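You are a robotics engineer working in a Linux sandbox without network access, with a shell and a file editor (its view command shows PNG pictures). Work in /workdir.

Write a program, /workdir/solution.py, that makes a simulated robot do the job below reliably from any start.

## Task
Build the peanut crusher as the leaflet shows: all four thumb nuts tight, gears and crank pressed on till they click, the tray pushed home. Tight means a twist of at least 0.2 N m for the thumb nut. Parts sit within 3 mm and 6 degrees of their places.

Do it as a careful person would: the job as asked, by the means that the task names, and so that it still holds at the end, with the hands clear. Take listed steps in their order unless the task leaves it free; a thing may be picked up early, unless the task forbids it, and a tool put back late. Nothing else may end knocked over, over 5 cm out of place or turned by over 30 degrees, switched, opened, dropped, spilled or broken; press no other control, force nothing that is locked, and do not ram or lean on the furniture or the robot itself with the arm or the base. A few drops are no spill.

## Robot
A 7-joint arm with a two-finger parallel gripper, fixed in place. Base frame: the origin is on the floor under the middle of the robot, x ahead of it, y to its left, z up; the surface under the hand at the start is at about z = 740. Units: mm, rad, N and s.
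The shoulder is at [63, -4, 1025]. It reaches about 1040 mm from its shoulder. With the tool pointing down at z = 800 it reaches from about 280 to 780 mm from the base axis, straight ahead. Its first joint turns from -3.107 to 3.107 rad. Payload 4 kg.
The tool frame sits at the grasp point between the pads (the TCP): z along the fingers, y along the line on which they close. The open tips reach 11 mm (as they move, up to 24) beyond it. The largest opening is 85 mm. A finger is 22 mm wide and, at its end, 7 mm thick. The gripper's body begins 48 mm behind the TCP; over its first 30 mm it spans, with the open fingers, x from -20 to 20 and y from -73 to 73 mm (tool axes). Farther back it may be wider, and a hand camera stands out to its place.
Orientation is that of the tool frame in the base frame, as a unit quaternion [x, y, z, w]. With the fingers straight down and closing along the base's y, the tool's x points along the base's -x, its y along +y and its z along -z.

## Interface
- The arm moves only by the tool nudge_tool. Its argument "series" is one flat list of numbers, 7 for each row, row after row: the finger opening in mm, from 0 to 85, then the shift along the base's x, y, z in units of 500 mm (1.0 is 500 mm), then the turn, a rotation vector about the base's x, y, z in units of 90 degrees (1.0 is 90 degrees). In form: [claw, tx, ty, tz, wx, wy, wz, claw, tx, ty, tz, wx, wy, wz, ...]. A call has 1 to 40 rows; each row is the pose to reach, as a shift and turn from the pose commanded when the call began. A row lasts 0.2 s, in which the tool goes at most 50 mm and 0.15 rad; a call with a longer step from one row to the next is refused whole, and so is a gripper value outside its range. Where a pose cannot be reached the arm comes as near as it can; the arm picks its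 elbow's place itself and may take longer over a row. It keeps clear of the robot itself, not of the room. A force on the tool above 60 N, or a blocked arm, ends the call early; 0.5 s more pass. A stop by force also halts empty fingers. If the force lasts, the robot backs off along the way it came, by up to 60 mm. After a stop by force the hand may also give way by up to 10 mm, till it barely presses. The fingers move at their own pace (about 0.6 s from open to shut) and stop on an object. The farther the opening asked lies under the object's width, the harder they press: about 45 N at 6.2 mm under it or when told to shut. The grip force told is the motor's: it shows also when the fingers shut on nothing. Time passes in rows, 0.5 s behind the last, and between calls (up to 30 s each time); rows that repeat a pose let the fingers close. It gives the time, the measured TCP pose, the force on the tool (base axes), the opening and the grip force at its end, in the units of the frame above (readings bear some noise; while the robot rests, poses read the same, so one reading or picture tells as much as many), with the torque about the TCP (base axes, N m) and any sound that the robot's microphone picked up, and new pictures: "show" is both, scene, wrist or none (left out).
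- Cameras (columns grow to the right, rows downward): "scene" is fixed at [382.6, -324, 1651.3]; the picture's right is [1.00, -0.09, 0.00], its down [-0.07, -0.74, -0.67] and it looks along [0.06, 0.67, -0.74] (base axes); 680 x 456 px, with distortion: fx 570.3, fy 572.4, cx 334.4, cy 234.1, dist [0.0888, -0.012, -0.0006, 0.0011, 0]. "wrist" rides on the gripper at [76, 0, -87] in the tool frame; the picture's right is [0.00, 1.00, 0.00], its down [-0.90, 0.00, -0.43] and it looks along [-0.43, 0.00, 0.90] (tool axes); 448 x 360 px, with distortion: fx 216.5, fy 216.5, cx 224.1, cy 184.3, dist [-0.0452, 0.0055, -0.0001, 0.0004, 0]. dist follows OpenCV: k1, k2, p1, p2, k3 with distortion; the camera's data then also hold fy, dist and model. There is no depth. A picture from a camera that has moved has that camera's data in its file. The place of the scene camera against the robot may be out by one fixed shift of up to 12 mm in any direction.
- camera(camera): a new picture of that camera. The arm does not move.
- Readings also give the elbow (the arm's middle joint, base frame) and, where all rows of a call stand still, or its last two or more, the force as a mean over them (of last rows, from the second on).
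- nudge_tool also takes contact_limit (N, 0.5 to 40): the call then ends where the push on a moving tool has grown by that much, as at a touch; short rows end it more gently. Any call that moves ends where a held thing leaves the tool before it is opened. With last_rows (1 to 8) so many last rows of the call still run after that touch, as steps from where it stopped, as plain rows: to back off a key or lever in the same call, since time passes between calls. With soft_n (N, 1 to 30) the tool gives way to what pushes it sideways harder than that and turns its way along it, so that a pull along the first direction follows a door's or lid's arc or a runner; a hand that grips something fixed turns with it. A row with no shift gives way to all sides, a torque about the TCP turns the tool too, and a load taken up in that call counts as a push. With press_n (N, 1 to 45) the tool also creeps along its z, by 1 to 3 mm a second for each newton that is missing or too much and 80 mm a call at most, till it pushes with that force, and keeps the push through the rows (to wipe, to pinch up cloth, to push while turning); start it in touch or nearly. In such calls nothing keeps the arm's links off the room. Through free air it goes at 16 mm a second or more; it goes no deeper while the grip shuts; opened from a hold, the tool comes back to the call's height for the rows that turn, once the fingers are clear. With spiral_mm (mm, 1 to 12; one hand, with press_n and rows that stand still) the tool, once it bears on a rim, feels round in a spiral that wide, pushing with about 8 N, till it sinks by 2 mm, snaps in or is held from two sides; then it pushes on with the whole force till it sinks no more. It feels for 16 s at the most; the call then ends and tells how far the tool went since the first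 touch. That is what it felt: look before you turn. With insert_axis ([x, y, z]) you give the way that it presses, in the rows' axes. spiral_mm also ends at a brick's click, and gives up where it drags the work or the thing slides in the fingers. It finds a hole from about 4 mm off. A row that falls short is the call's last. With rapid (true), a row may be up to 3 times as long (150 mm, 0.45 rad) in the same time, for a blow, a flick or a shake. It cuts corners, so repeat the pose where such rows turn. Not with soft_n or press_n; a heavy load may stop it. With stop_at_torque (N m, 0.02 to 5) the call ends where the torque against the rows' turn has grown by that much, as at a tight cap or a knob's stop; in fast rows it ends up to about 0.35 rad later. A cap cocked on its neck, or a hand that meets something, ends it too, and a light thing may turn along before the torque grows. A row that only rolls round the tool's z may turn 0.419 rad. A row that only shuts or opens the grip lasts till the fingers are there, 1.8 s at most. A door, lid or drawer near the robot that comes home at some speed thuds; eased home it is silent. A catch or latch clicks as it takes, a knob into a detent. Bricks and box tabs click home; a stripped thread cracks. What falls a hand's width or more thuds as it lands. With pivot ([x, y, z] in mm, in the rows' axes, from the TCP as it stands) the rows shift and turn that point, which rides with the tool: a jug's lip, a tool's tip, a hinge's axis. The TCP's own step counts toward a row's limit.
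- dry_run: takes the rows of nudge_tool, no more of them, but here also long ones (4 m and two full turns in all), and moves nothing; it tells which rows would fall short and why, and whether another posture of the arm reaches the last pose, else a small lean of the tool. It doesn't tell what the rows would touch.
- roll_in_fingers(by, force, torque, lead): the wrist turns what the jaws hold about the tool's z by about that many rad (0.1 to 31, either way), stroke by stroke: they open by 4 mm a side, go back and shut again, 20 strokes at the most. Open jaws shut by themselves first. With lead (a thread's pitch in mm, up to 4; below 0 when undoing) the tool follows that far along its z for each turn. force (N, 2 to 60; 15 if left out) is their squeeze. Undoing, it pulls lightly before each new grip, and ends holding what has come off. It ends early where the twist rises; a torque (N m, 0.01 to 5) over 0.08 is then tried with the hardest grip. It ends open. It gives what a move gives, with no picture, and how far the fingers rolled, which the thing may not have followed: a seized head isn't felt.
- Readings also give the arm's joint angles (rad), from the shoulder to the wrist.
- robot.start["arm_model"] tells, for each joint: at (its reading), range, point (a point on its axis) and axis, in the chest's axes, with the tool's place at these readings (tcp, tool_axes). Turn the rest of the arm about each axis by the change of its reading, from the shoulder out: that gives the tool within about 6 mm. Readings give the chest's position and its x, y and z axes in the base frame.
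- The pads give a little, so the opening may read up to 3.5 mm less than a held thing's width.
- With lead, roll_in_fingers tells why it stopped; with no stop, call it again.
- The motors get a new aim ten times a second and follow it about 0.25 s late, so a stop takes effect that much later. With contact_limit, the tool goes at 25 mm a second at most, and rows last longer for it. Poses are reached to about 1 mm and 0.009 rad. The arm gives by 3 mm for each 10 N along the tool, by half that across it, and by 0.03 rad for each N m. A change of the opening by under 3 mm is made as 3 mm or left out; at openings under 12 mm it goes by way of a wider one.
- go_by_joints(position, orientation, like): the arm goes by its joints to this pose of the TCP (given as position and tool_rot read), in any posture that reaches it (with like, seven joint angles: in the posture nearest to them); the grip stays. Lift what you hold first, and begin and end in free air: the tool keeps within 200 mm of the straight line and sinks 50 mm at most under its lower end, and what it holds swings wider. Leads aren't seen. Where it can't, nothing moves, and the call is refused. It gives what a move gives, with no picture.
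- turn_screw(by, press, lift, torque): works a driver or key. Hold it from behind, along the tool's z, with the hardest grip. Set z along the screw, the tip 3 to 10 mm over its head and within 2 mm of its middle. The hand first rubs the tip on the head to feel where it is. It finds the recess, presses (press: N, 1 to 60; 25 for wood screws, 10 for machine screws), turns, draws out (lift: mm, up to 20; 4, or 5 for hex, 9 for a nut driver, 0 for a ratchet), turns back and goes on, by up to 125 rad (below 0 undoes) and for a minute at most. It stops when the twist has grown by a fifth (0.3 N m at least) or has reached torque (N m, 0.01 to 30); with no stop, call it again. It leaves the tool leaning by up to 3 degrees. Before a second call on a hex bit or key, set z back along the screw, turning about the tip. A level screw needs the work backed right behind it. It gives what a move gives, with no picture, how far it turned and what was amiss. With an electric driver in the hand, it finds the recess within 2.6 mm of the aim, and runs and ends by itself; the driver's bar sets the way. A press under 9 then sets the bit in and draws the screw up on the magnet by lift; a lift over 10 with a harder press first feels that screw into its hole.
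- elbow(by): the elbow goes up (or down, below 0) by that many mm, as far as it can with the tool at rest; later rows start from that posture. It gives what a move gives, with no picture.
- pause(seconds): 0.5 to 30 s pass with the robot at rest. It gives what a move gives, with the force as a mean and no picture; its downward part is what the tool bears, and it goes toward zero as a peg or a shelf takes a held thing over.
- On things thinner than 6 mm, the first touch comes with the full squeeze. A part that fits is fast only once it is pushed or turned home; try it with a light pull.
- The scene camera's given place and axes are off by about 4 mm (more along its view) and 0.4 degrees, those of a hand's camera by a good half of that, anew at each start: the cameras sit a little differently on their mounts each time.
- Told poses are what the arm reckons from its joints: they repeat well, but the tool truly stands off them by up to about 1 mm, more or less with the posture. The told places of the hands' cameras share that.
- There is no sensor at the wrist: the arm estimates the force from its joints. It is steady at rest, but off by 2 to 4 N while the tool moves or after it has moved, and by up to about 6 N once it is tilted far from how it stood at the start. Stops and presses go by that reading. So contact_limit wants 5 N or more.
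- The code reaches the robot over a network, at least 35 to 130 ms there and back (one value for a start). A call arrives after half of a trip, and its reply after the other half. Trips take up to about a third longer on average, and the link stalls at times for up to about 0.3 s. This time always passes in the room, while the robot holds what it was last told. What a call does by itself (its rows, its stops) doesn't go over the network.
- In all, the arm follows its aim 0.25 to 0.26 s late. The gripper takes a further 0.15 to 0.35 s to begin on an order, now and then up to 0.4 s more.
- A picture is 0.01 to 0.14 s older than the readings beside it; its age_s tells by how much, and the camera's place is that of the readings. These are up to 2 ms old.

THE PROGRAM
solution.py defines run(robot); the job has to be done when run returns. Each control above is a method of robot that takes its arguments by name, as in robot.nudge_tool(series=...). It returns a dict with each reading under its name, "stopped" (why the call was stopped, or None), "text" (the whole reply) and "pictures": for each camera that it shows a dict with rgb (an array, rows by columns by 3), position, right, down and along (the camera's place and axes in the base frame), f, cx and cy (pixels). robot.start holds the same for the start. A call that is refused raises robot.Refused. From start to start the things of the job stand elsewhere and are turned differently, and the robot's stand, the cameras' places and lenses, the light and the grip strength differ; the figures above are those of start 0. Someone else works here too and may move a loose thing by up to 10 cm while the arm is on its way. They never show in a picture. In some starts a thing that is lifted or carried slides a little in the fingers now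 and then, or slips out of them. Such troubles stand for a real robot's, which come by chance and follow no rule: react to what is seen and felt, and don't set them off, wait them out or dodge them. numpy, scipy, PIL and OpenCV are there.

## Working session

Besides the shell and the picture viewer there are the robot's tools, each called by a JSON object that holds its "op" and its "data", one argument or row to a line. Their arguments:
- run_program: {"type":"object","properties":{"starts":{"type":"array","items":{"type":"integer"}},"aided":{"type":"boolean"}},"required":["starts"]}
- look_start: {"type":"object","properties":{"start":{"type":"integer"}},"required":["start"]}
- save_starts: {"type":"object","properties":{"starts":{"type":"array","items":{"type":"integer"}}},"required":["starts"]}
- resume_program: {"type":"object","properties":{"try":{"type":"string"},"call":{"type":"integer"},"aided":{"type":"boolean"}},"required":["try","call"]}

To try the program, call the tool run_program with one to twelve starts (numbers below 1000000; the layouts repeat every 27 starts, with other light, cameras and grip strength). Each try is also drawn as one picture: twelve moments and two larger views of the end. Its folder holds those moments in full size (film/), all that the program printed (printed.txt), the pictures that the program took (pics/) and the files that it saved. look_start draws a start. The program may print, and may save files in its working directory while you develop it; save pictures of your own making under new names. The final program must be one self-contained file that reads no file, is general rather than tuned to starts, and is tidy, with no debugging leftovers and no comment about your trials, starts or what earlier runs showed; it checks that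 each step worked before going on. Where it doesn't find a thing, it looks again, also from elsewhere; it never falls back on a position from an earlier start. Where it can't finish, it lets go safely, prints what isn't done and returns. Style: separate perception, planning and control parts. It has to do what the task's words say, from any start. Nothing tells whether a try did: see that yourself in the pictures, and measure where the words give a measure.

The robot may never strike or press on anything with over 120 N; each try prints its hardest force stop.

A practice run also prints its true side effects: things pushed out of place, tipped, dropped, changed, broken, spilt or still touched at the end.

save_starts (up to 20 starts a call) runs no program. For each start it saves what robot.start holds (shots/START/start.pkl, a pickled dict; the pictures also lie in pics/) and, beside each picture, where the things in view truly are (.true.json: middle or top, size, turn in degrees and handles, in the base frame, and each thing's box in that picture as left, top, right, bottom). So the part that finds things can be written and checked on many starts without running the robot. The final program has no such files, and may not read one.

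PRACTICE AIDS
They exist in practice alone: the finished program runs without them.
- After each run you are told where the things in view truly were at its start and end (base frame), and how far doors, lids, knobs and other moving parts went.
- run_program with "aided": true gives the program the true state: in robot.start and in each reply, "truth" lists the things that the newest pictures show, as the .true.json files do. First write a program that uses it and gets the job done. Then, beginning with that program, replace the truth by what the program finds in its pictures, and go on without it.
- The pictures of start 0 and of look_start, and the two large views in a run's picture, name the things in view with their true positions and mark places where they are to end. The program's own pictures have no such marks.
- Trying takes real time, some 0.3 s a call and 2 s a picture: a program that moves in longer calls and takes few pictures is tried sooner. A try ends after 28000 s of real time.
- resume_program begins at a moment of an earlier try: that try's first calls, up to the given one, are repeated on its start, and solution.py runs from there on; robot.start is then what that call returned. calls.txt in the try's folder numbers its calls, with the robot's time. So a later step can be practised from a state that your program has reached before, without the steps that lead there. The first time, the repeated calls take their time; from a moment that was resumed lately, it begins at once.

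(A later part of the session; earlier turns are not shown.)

View /tmp/v.png

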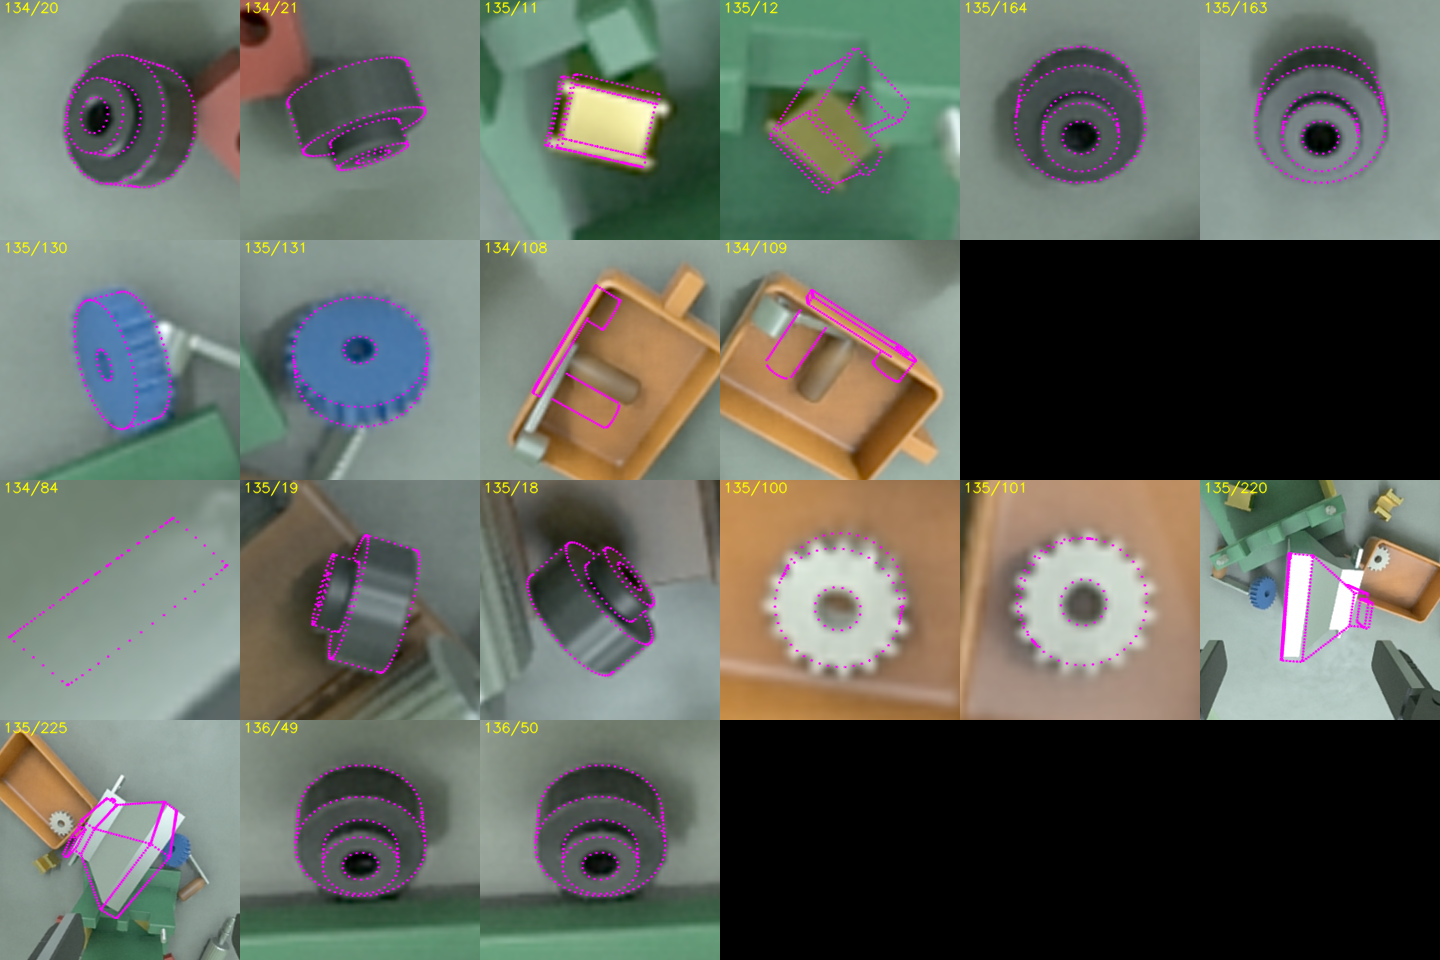

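```bash
cd /workdir && wc -l src/*.py && ls dev runs 2>/dev/null | head -80
```

```text
   233 src/a_geometry.py
   308 src/b_kit.py
   220 src/c_view.py
   303 src/d_find.py
   477 src/e_plan.py
    93 src/f_arm.py
   473 src/g_build.py
  2107 total
dev:
base.py
cands.py
cr.py
crop.py
e1.py
e10.py
e11.py
e12.py
e13.py
e14.py
e2.py
e3.py
e4.py
e5.py
e6.py
e7.py
e8.py
e9.py
ed.py
errs.py
fit0.py
fk.py
geo.py
he0.npy
helper.py
lay.py
lf.py
lg.sh
lib.py
m0.py
m1.py
m2.py
m3.py
m4.py
m5.py
m6.py
m_frame.py
map.py
mkbench.py
mockbot.py
mont.py
only_survey.py
sm.sh
suffix.py
t1.py
t10.py
t11.py
t12.py
t13.py
t14.py
t2.py
t3.py
t4.py
t5.py
t6.py
t7.py
t8.py
t9.py
tf.py
tp.py
ts.py
x0.py
x_drop.py

runs:
003_start4
004_start0
005_start0
006_start0
007_start0
008_start109
008_start110
008_start111
008_start112
008_start113
008_start114
009_start114
010_start114
011_start114
```

```bash
cd /workdir && cat src/a_geometry.py src/b_kit.py
```

```text
"""Builds the peanut crusher: blocks, rollers, bars, nuts, gears, crank, hopper and tray.

Lengths are in mm, angles in rad; a pose is a 4 x 4 matrix. The file has five parts: geometry,
the kit's models, perception, planning and control.
"""
from dataclasses import dataclass, replace
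from functools import cached_property, lru_cache
from itertools import chain, product

import cv2
import numpy as np
from numpy.linalg import inv, norm
from scipy.ndimage import distance_transform_edt, maximum_filter
from scipy.spatial import ConvexHull
from scipy.spatial.transform import Rotation

# ======================================================================================
# Geometry
# ======================================================================================

TABLE = 740.0
X, Y, Z = np.eye(3)
SAME = np.eye(4)
DEG = np.pi / 180


def unit(v):
    return np.asarray(v, float) / np.maximum(norm(v, axis=-1, keepdims=True), 1e-9)


def wrap(angle):
    return (angle + np.pi) % (2 * np.pi) - np.pi


def heading(v):
    return np.arctan2(v[1], v[0])


def rigid(rotation=np.eye(3), position=(0, 0, 0)):
    pose = np.eye(4)
    pose[:3, :3], pose[:3, 3] = rotation, position
    return pose


def shift(v):
    return rigid(position=v)


def turn(vector, centre=np.zeros(3)):
    """The turn by a rotation vector about a point."""
    rotation = cv2.Rodrigues(np.asarray(vector, float))[0]
    return rigid(rotation, centre - rotation @ centre)


def turn_between(a, b):
    """The rotation vector that takes the axes of pose a to those of pose b."""
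    return Rotation.from_matrix(b[:3, :3] @ a[:3, :3].T).as_rotvec()


def align(a, b, centre=np.zeros(3)):
    """The least turn that takes direction a to direction b."""
    axis = np.cross(a, b)
    square = axis if norm(axis) > 1e-6 else np.cross(a, Y if abs(a[0]) > 0.9 else X)
    return turn(unit(square) * np.arctan2(norm(axis), np.dot(a, b)), centre)


def facing(z, y, position):
    """The pose with these z and y axes."""
    z = unit(z)
    x = unit(np.cross(y, z))
    return rigid(np.column_stack([x, np.cross(z, x), z]), position)


def blend(a, b, share):
    pose = turn(turn_between(a, b) * share) @ a
    pose[:3, 3] = a[:3, 3] + (b[:3, 3] - a[:3, 3]) * share
    return pose


def apply(pose, points):
    return np.asarray(points) @ pose[:3, :3].T + pose[:3, 3]


def near(a, b, distance, angle):
    return norm(a[:3, 3] - b[:3, 3]) < distance and norm(turn_between(a, b)) < angle


def level(pose):
    """The pose as it would be if it stood flat on the table."""
    return shift((*pose[:2, 3], TABLE)) @ turn(Z * heading(pose[:, 0]))


def spins(axis, count):
    return [turn(axis * 2 * np.pi * k / count) for k in range(count)]


def grid(radius, step):
    """Level offsets that fill a disc."""
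    line = np.arange(-int(radius / step), int(radius / step) + 1) * step
    offsets = np.array([(x, y, 0.0) for x in line for y in line])
    return offsets[norm(offsets, axis=1) <= radius + 1e-6]


@dataclass
class Solid:
    """A convex piece: its corners, its straight or round edges, and a cylinder's barrel."""
    corners: np.ndarray
    colour: str = ''
    lines: tuple = ()
    rings: tuple = ()
    barrel: tuple = None

    def placed(self, pose):
        """The solid in another pose, which has to take the axis of a round one to X, Y or Z."""
        rings = [(apply(pose, centre), abs(pose[:3, :3] @ axis).round(), radius) for centre, axis, radius in self.rings]
        barrel = self.barrel and (*apply(pose, self.barrel[:2]), self.barrel[2])
        return Solid(apply(pose, self.corners), self.colour, [apply(pose, line) for line in self.lines], rings, barrel)


def taper(low, high, z, colour=''):
    """The solid between two level rectangles (x0, x1, y0, y1) at the heights z."""
    corners = np.array([(r[i], r[j], h) for r, h in zip((low, high), z)
                        for j in (2, 3) for i in (0, 1)], float)
    lines = [(corners[k], corners[k + bit]) for k in range(8) for bit in (1, 2, 4) if not k & bit]
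    return Solid(corners, colour, lines)


def box(x, y, z, colour=''):
    return taper((*x, *y), (*x, *y), z, colour)


def ring(centre, axis, radius, count):
    """Points on a circle about one of the axes X, Y, Z, and the circle's direction at each."""
    u, v = np.roll(axis, 1), np.roll(axis, 2)
    angles = np.arange(count)[:, None] * 2 * np.pi / count
    outward = np.cos(angles) * u + np.sin(angles) * v
    return np.asarray(centre) + radius * outward, np.cross(axis, outward)


def cylinder(axis, radius, span, colour='', through=(0, 0, 0), sharp=True):
    ends = [np.asarray(through) + axis * s for s in span]
    corners = np.vstack([ring(end, axis, radius, 16)[0] for end in ends])
    rings = [(end, axis, radius) for end in ends] if sharp else ()
    return Solid(corners, colour, (), rings, (*ends, radius))


class Shape:
    """A union of convex solids; holes are rings (centre, axis, radius), afar is its look from a distance."""

    def __init__(self, solids, holes=(), step=2.0, afar=None):
        self.solids, self.holes, self.step, self.afar = solids, holes, step, afar or self
        self.hulls = [ConvexHull(solid.corners) for solid in solids]
        planes = [np.unique(hull.equations.round(5), axis=0) for hull in self.hulls]
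        self.planes = np.vstack(planes)
        self.firsts = np.cumsum([0] + [len(p) for p in planes[:-1]])
        self.corners = np.vstack([solid.corners for solid in solids])
        self.centre, self.half = (self.corners.min(0) + self.corners.max(0)) / 2, np.ptp(self.corners, axis=0) / 2
        self.radius = norm(self.corners - self.centre, axis=1).max()

    def distance(self, points):
        """How far points lie outside; somewhat too little near corners."""
        heights = points @ self.planes[:, :3].T + self.planes[:, 3]
        return np.maximum.reduceat(heights, self.firsts, axis=1).min(axis=1)

    def boxes(self, points, margin):
        """Which points lie in the shape's bounding box, widened by the margin."""
        return (abs(points - self.centre) < self.half + margin).all(axis=-1)

    def hides(self, points, eye):
        """Which points the shape hides from the eye."""
        sight = eye - points
        nearest = np.clip(((self.centre - points) * sight).sum(1) / (sight ** 2).sum(1), 0, 1)
        hidden = norm(points + nearest[:, None] * sight - self.centre, axis=1) < self.radius
        if hidden.any():
            slopes = sight[hidden] @ self.planes[:, :3].T + 1e-9
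            crossings = -(points[hidden] @ self.planes[:, :3].T + self.planes[:, 3] + 0.1) / slopes
            enter = np.maximum.reduceat(np.where(slopes < 0, crossings, 0), self.firsts, axis=1)
            leave = np.minimum.reduceat(np.where(slopes > 0, crossings, 1), self.firsts, axis=1)
            hidden[hidden] = (enter < leave).any(axis=1)
        return hidden

    @cached_property
    def skin(self):
        """Points all over the surface, and the colour at each."""
        spacing, points, colours = 2 * self.step, [], []
        for solid, hull in zip(self.solids, self.hulls):
            patches = [solid.corners]
            for triangle in solid.corners[hull.simplices]:
                n = int(np.ptp(triangle, axis=0).max() / spacing * 1.5) + 1
                i, j = np.tril_indices(n + 1)
                patches.append(np.column_stack([n - i, i - j, j]) @ triangle / n)
            patch = np.vstack(patches)
            kept = np.unique(np.round(patch / spacing), axis=0, return_index=True)[1]
            points.append(patch[np.union1d(kept, range(len(solid.corners)))])
            colours += [solid.colour] * len(points[-1])
        return np.vstack(points), np.array(colours)

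    @cached_property
    def creases(self):
        """Points on the sharp edges, and the edges' directions there."""
        def circle(centre, axis, radius):
            return ring(centre, axis, radius, max(8, int(2 * np.pi * radius / self.step)))

        pieces = [circle(*r) for solid in self.solids for r in solid.rings]
        for a, b in (line for solid in self.solids for line in solid.lines):
            n = max(1, int(norm(b - a) / self.step))
            shares = (np.arange(n)[:, None] + 0.5) / n
            pieces.append((a + shares * (b - a), np.tile(unit(b - a), (n, 1))))
        points, along = (np.vstack(part) for part in zip(*pieces))
        u = unit(np.cross(along, (0.3, 0.5, 0.8)))
        v = np.cross(along, u)
        buried = np.mean([self.distance(points + 0.4 * (np.cos(a) * u + np.sin(a) * v)) < 0
                          for a in np.arange(36) * 10 * DEG], axis=0)
        sharp = (abs(buried - 0.5) > 0.06) & (buried < 0.9)
        once = np.unique(points[sharp].round(1), axis=0, return_index=True)[1]
        pieces = [(points[sharp][once], along[sharp][once])] + [circle(*h) for h in self.holes]
        return tuple(np.vstack(part) for part in zip(*pieces))

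    def outline(self, eye):
        """The sharp edges and the flanks of the round pieces that show from the eye."""
        pieces = [self.creases]
        for a, b, radius in (solid.barrel for solid in self.solids if solid.barrel):
            axis, n = unit(b - a), max(1, int(norm(b - a) / self.step))
            toward = eye - a - axis * np.dot(eye - a, axis)
            lean = min(radius / max(norm(toward), 1e-6), 1.0)
            middle = a + (np.arange(n)[:, None] + 0.5) / n * (b - a) + radius * lean * unit(toward)
            aside = radius * np.sqrt(1 - lean ** 2) * np.cross(axis, unit(toward))
            pieces += [(middle + side * aside, np.tile(axis, (n, 1))) for side in (1, -1)]
        points, along = (np.vstack(part) for part in zip(*pieces))
        shown = ~self.hides(points, eye)
        return points[shown], along[shown]


# ======================================================================================
# The hand and the kit
# ======================================================================================
# The frame's axes: x toward the gears, y toward the yellow stop, z up from the table.

SIDES = (1, -1)
QUARTERS = list(product(SIDES, SIDES))
WALL_X, STUD_Y, SHAFT_Y, SHAFT_Z = 50.5, 48.0, 18.7, 101.0


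def span(side, near, far):
    return side * near, side * far


def tip_reach(opening):
    """How far the fingertips stand beyond the TCP."""
    return np.sqrt(57.5 ** 2 - (opening / 2 - 5.5) ** 2) - 33


WRIST = Shape([cylinder(Z, 39, (-250, -85)), cylinder(Z, 47, (-350, -250)),
               box((-55, -32), (-20, 20), (-120, -83)), box((62, 98), (-15, 15), (-145, -84)),
               box((38, 78), (-48, 48), (-168, -145))], step=6)


@lru_cache(None)
def hand_shape(opening):
    """The gripper in the tool's axes; the camera and the arm's end behind it are WRIST."""
    tip, gap = tip_reach(opening), opening / 2
    solids = [box((-20, 20), (-38, 38), (-100, -48))]
    for s in SIDES:
        solids += [box((-11, 11), span(s, gap, gap + 6.7), (tip - 37.5, tip)),
                   taper((-8, 8, *span(s, gap, gap + 14)), (-8, 8, *span(s, gap, gap + 10)),
                         (tip - 20, tip - 5)),
                   box((-9, 9), span(s, gap, gap + 15), (tip - 42, tip - 20)),
                   box((-14, 14), span(s, gap, gap + 28), (tip - 55, tip - 40)),
                   taper((-20, 20, *span(s, 6, 62 + gap / 4)), (-20, 20, *span(s, gap, gap + 30)),
                         (-90, tip - 48))]
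    return Shape(solids, step=3)


def frame_shape():
    solids = [box((-85, 85), (-75, 75), (0, 12), 'green'),
              box((-43, 43), (62.7, 68.5), (12, 60), 'yellow')]
    for s in SIDES:
        wall = span(s, 43.5, 57.5)
        solids += [box(wall, (-62.5, 62.5), (12, 88), 'green')]
        solids += [box(wall, y, (88, 111.3), 'green') for y in ((-62.5, -31.4), (-6, 6), (31.4, 62.5))]
    solids += [cylinder(Z, 3, (111.3, 131), through=(s * WALL_X, t * STUD_Y, 0)) for s, t in QUARTERS]
    return Shape(solids, step=4)


def block_shape():
    solids = [box((-10.5, 10.5), (-12.15, 12.15), (0, 8), 'brass')]
    for s in SIDES:
        cheek = (-10.5, 10.5, *span(s, 5.55, 12.15))
        solids += [taper(cheek, cheek, (8, 20.4), 'brass'),
                   taper(cheek, (-10.5, 10.5, *span(s, 7.5, 12.15)), (20.4, 24), 'brass')]
    solids += [box(span(s, 7.7, 10.5), span(t, 12.15, 15), (0, 24), 'brass') for s, t in QUARTERS]
    return Shape(solids, step=1.5)


def roller_shape(colour, crank_end):
    solids = [cylinder(X, 17.5, (-38, 38), colour), cylinder(X, 5, (-61, -38)),
              cylinder(X, 5, (38, 62.5)), cylinder(X, 8, (62.5, 65)), cylinder(X, 5, (65, 77))]
    return Shape(solids + [cylinder(X, 3.9, (77, 94))] * crank_end)


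def bar_shape():
    holes = [((0, s * STUD_Y, z), Z, 3.75) for s in SIDES for z in (0, 12)]
    return Shape([box((-8, 8), (-62, 62), (0, 12), 'red'), cylinder(Z, 3, (12, 21.5))], holes)


def nut_shape():
    solids = [cylinder(Z, 12.3, (5, 15), 'black'), cylinder(Z, 7, (0, 5), 'black')]
    return Shape(solids, [((0, 0, z), Z, 3.35) for z in (0, 15)], step=1.2)


def gear_shape(teeth, root, colour):
    tooth = taper((-6, 6, -1.9, 1.9), (-6, 6, -0.8, 0.8), (root - 0.4, root + 2.9), colour)
    solids = [tooth.placed(spin @ turn(Y * np.pi / 2)) for spin in spins(Z, teeth)]
    bore = [((0, 0, z), Z, 5.3) for z in (-6, 6)]
    blurred = Shape([cylinder(Z, root + 0.7, (-6, 6), colour)], bore)
    return Shape([cylinder(Z, root, (-6, 6), colour)] + solids, bore, step=1.4, afar=blurred)


def crank_shape():
    solids = [cylinder(X, 10, (0, 16)), box((0, 5), (6, 66), (-8, 8)),
              cylinder(X, 9.2, (12, 51), 'wood', (0, 57, 0), sharp=False),
              Solid(cylinder(X, 7, (5, 12), through=(0, 57, 0)).corners, 'wood')]
    return Shape(solids, [((0, 0, 0), X, 4.2), ((16, 0, 0), X, 4.2), ((51.5, 57, 0), X, 8.3)], step=1.5)


def walls(low, high, z, thickness, colour=''):
    """Four walls between two rectangles, each given by its outer half sizes."""
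    def long_wall(s, a, b):
        return (-a, a, *span(s, b - thickness, b))

    def short_wall(s, a, b):
        return (*span(s, a - thickness, a), -b, b)

    return [taper(wall(s, *low), wall(s, *high), z, colour)
            for s in SIDES for wall in (long_wall, short_wall)]


def hopper_shape():
    throat, rim = (38.7, 17.2), (62.7, 48.7)
    solids = walls(throat, throat, (0, 14), 3.2) + walls(throat, rim, (14, 61.4), 3.2)
    solids += walls(rim, rim, (61.4, 81), 3.2) + [box(span(s, 38.7, 61), (-12, 12), (3, 7)) for s in SIDES]
    return Shape(solids, step=3)


def tray_shape():
    solids = [box((-39.5, 39.5), (-57, 57), (0, 3.5), 'orange'), box((-5.75, 5.75), (-83, -57), (11, 35), 'orange')]
    return Shape(solids + walls((39.5, 57), (41, 59), (0, 40), 2.6, 'orange'), step=3)


LEAFLET = Shape([taper((-208, 208, 0, 140), (-208, 208, 124, 140), (0, 279)),
                 Solid(taper((-200, 200, 1, 3), (-200, 200, 6, 8), (4, 15)).corners, 'white')], step=8)
ROLLER_REST = Shape([box((-36, 36), (-65, 65), (0, 7.5), 'wood')]
                    + [box((-36, 36), span(s, y, y + 6), (7.5, 12.5), 'wood') for s in SIDES for y in (18, 49)], step=3)
ON_REST = TABLE + 7.5


@dataclass(eq=False)
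class Pinch:
    """A place to grip, in the part's axes: its middle, the line of closing and the width."""
    centre: tuple
    axis: np.ndarray
    width: float
    depth: float = 10    # how far the fingertips may go past the middle

    def holds(self, downs, depths, leans=(0,)):
        """Holds that lean about the line of closing and go at most so deep along one or two ways down."""
        downs = np.atleast_2d(downs)
        mean = downs.sum(axis=0)
        for lean, side in product(np.multiply(leans, DEG), SIDES):
            z = turn(self.axis * lean)[:3, :3] @ unit(mean - self.axis * (self.axis @ mean))
            across = np.cross(self.axis, z)
            room = depths - 11 * abs(downs @ across)
            if np.ptp(downs @ across) > 0.5:
                beyond, aside = np.linalg.solve(downs @ np.column_stack([z, across]), room)
            else:
                aside = np.clip(8 * lean, -6, 6)
                beyond = ((room - aside * downs @ across) / (downs @ z)).min()
            if (downs @ z).min() > 0.48 and beyond > -1 and abs(aside) < 9.5:
                position = self.centre + z * (beyond - tip_reach(self.width)) + across * aside
                yield Hold(facing(z, side * self.axis, position), self.width)


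@dataclass(eq=False)
class Hold:
    """The tool's pose in the part's axes, and the width between the pads."""
    tool: np.ndarray
    width: float


@dataclass(eq=False)
class Kind:
    name: str
    shape: Shape
    colour: str         # by which it is noticed, if it has one
    ups: list           # its own directions that can point up at rest, the best for fitting first
    twins: list         # turns about its origin that leave it the same
    pinches: list       # where it can be gripped to move it about
    holds: list = ()    # the holds in which it can be fitted, the best first
    seats: list = ()    # its places, in the frame's axes
    rolls: list = ()    # further turns that it may have at its place
    way_in: np.ndarray = None    # the last stretch to its place, in the frame's axes
    depth: float = 0    # the part of that stretch in which it is guided
    axle: np.ndarray = None    # the axis about which it may spin at its place
    good_ups: int = 1   # how many of the ups it can be fitted from


def round_pinches(axis, centre, width, depth=10):
    across = np.roll(axis, 1)
    return [Pinch(centre, spin[:3, :3] @ across, width, depth) for spin in spins(axis, 24)[:12]]


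def roller_kind(name, colour, y):
    pinches = round_pinches(X, (2, 0, 0), 35)
    holds = [*pinches[0].holds(-Z, 7), *pinches[0].holds(-Z, 4.5)]
    return Kind(name, roller_shape(colour, y < 0), colour, [Z], spins(X, 36), pinches, holds,
                [shift((0, y, SHAFT_Z))], way_in=-30 * Z, depth=16)


def gear_kind(name, teeth, root, colour, y, depth):
    pinches = round_pinches(Z, (0, 0, 0), 2 * root + 0.5)
    twins = [spin @ flip for spin in spins(Z, teeth) for flip in spins(X, 2)]
    return Kind(name, gear_shape(teeth, root, colour), colour, [Z, X], twins, pinches,
                list(pinches[0].holds(-Z, 4))[:1], [shift((72.5, y, SHAFT_Z)) @ turn(Y * np.pi / 2)],
                way_in=-(depth + 14) * X, depth=depth, axle=Z)


HALF_TURNS = spins(Z, 2)
FRAME = Kind('frame', frame_shape(), 'green', [Z], [SAME],
             [Pinch((s * WALL_X, 0, 92), X, 14) for s in SIDES])
BLOCK = Kind('bearing block', block_shape(), 'brass', [Z, Y, X, -Z], HALF_TURNS,
             [Pinch((0, 0, 12), X, 21), Pinch((0, 0, 12), Y, 30), Pinch((0, 0, 12), Z, 24)],
             list(Pinch((0, 0, 12), X, 21).holds(-Z, 8, (0, 15, -15))),
             [shift((s * WALL_X, t * SHAFT_Y, 88)) for s, t in QUARTERS], way_in=-35 * Z, depth=23.3)
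SILVER = roller_kind('long silver roller', '', -SHAFT_Y)
BLACK = roller_kind('short black roller', 'black', SHAFT_Y)
BAR = Kind('clamp bar', bar_shape(), 'red', [Z, Y, X], HALF_TURNS,
           [Pinch((0, y, 6), X, 16) for y in (0, 25, -25)] + [Pinch((0, y, 6), Z, 12) for y in (16, -16)]
           + round_pinches(Z, (0, 0, 17), 6, depth=4),
           list(Pinch((0, 0, 8), X, 16).holds(-Z, 2.2)),
           [shift((s * WALL_X, 0, 112)) for s in SIDES], way_in=-31 * Z, depth=19)
NUT = Kind('thumb nut', nut_shape(), 'black', [Z, X, -Z], spins(Z, 24), round_pinches(Z, (0, 0, 10), 24.4),
           list(Pinch((0, 0, 10), X, 24.4).holds(-Z, 6))[:1],
           [shift((s * WALL_X, t * STUD_Y, 124)) for s, t in QUARTERS], way_in=-19 * Z, depth=7)
WHITE = gear_kind('small white gear', 15, 13.9, 'white', -SHAFT_Y, 27.5)
BLUE = gear_kind('large blue gear', 22, 21.0, 'blue', SHAFT_Y, 10.5)
CRANK = Kind('crank', crank_shape(), 'wood', [Z, -Z, X], [SAME],
             [Pinch((19, 0, 0), Y, 20), Pinch((2.5, 30, 0), X, 5), Pinch((28, 57, 0), Y, 19)],
             [hold for z in (Z, -Z) for hold in Pinch((19, 0, 0), Y, 20).holds(z, 6)],
             [shift((80, -SHAFT_Y, SHAFT_Z))], spins(X, 24), way_in=-28 * X, depth=14, axle=X, good_ups=2)
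HOPPER = Kind('hopper', hopper_shape(), '', [Z, unit((0, 61.4, 31.5)), X, -Z], HALF_TURNS,
              [Pinch((x, s * 47.1, 73), Y, 3.2) for s in SIDES for x in (0, 30, -30)]
              + [Pinch((s * 61.1, y, 73), X, 3.2) for s in SIDES for y in (0, 22, -22)] + [Pinch((0, 0, 7), Y, 34.4, 6)],
              list(Pinch((0, 47.1, 73), Y, 3.2).holds(-Z, 8, (0, 15, -15))),
              [shift((0, 0, 121))], way_in=-28 * Z, depth=9.5)
TRAY = Kind('catch tray', tray_shape(), 'orange', [Z, -Y, X, -X, -Z], [SAME],
            [Pinch((0, -73, 28), X, 11.5), Pinch((0, -73, 23), Z, 24), Pinch((0, 57.2, 28), Y, 2.6)]
            + [Pinch((s * 39.4, y, 28), X, 2.6) for s in SIDES for y in (0, 30, -30)],
            list(Pinch((0, -76, 28), X, 11.5).holds(-Z, 10, (25, 35, 45))),
            [shift((0, 3.2, 12.5))], way_in=145 * Y - 7 * Z, depth=125)
STEPS = [BLOCK, BLACK, SILVER, BAR, NUT, WHITE, BLUE, CRANK, HOPPER, TRAY]
ROLLERS, CLAMPED, PRESSED = (BLACK, SILVER), STEPS[:5], (WHITE, BLUE, CRANK)


@dataclass(eq=False)
class Thing:
    """Something on the table; once it has a seat, it is part of the crusher."""
    shape: Shape
    pose: np.ndarray
    kind: Kind = None
    seat: np.ndarray = None
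    clicked: bool = False

    @property
    def centre(self):
        return apply(self.pose, self.shape.centre)

    @property
    def skin(self):
        return apply(self.pose, self.shape.skin[0])

    @property
    def loose(self):
        return self.kind in STEPS and self.seat is None


class Bench:
    """What stands where on the table."""

    def __init__(self, centre):
        self.centre, self.things, self.frame = centre, [], None
        self.top = self.fence = None

    def others(self, *things):
        return [thing for thing in self.things if thing not in things]

    def of_kind(self, kind):
        return [thing for thing in self.things if thing.kind is kind]

    def at_seat(self, kind, seat):
        return next((part for part in self.of_kind(kind) if not part.loose and near(part.seat, seat, 1, 4)), None)

    @property
    def crusher(self):
        """The shape of the frame with what is fitted to it; only what is clamped fast counts with its edges."""
        solids = list(FRAME.shape.solids)
        for part in (thing for thing in self.things if thing.seat is not None):
            placed = [solid.placed(part.seat) for solid in part.shape.afar.solids]
            solids += placed if part.kind in CLAMPED else [Solid(solid.corners) for solid in placed]
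        return Shape(solids, step=3)

    def place_frame(self, pose):
        self.frame.pose = pose
        for thing in self.things:
            if thing.seat is not None:
                thing.pose = pose @ thing.seat

    def mark_out(self):
        """Takes the area round all things as table top; it, and the floor before it, are free of walls."""
        corners = np.vstack([apply(thing.pose, thing.shape.corners)[:, :2] for thing in self.things])
        self.top = ConvexHull(corners).equations
        beside = apply(turn(-75 * DEG * Z), 550 * unit(self.centre * (1, 1, 0)))[:2]
        self.fence = ConvexHull(np.vstack([corners, (0, 0), beside])).equations - (0, 0, 100)

    def floors(self, spot):
        """The heights that a part near a spot may lie at: on the table, in the frame or tray, or on the rest."""
        decks = [thing for thing in self.things if thing.shape in (FRAME.shape, TRAY.shape, ROLLER_REST)
                 and thing.shape.boxes(apply(inv(thing.pose), spot), 15)]
        return [TABLE] + [TABLE + thing.shape.solids[0].corners[:, 2].max() for thing in decks]


def within(outline, points):
    return (points[..., :2] @ outline[:, :2].T + outline[:, 2]).max(axis=-1) < 0


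def resting(shape, turned, spot, floor=TABLE):
    """The pose in which the shape, turned so, lies on the floor with its middle over the spot."""
    rotation = turned[:3, :3]
    middle, lowest = rotation @ shape.centre, (shape.corners @ rotation[2]).min()
    return rigid(rotation, (spot[0] - middle[0], spot[1] - middle[1], floor - lowest))
```

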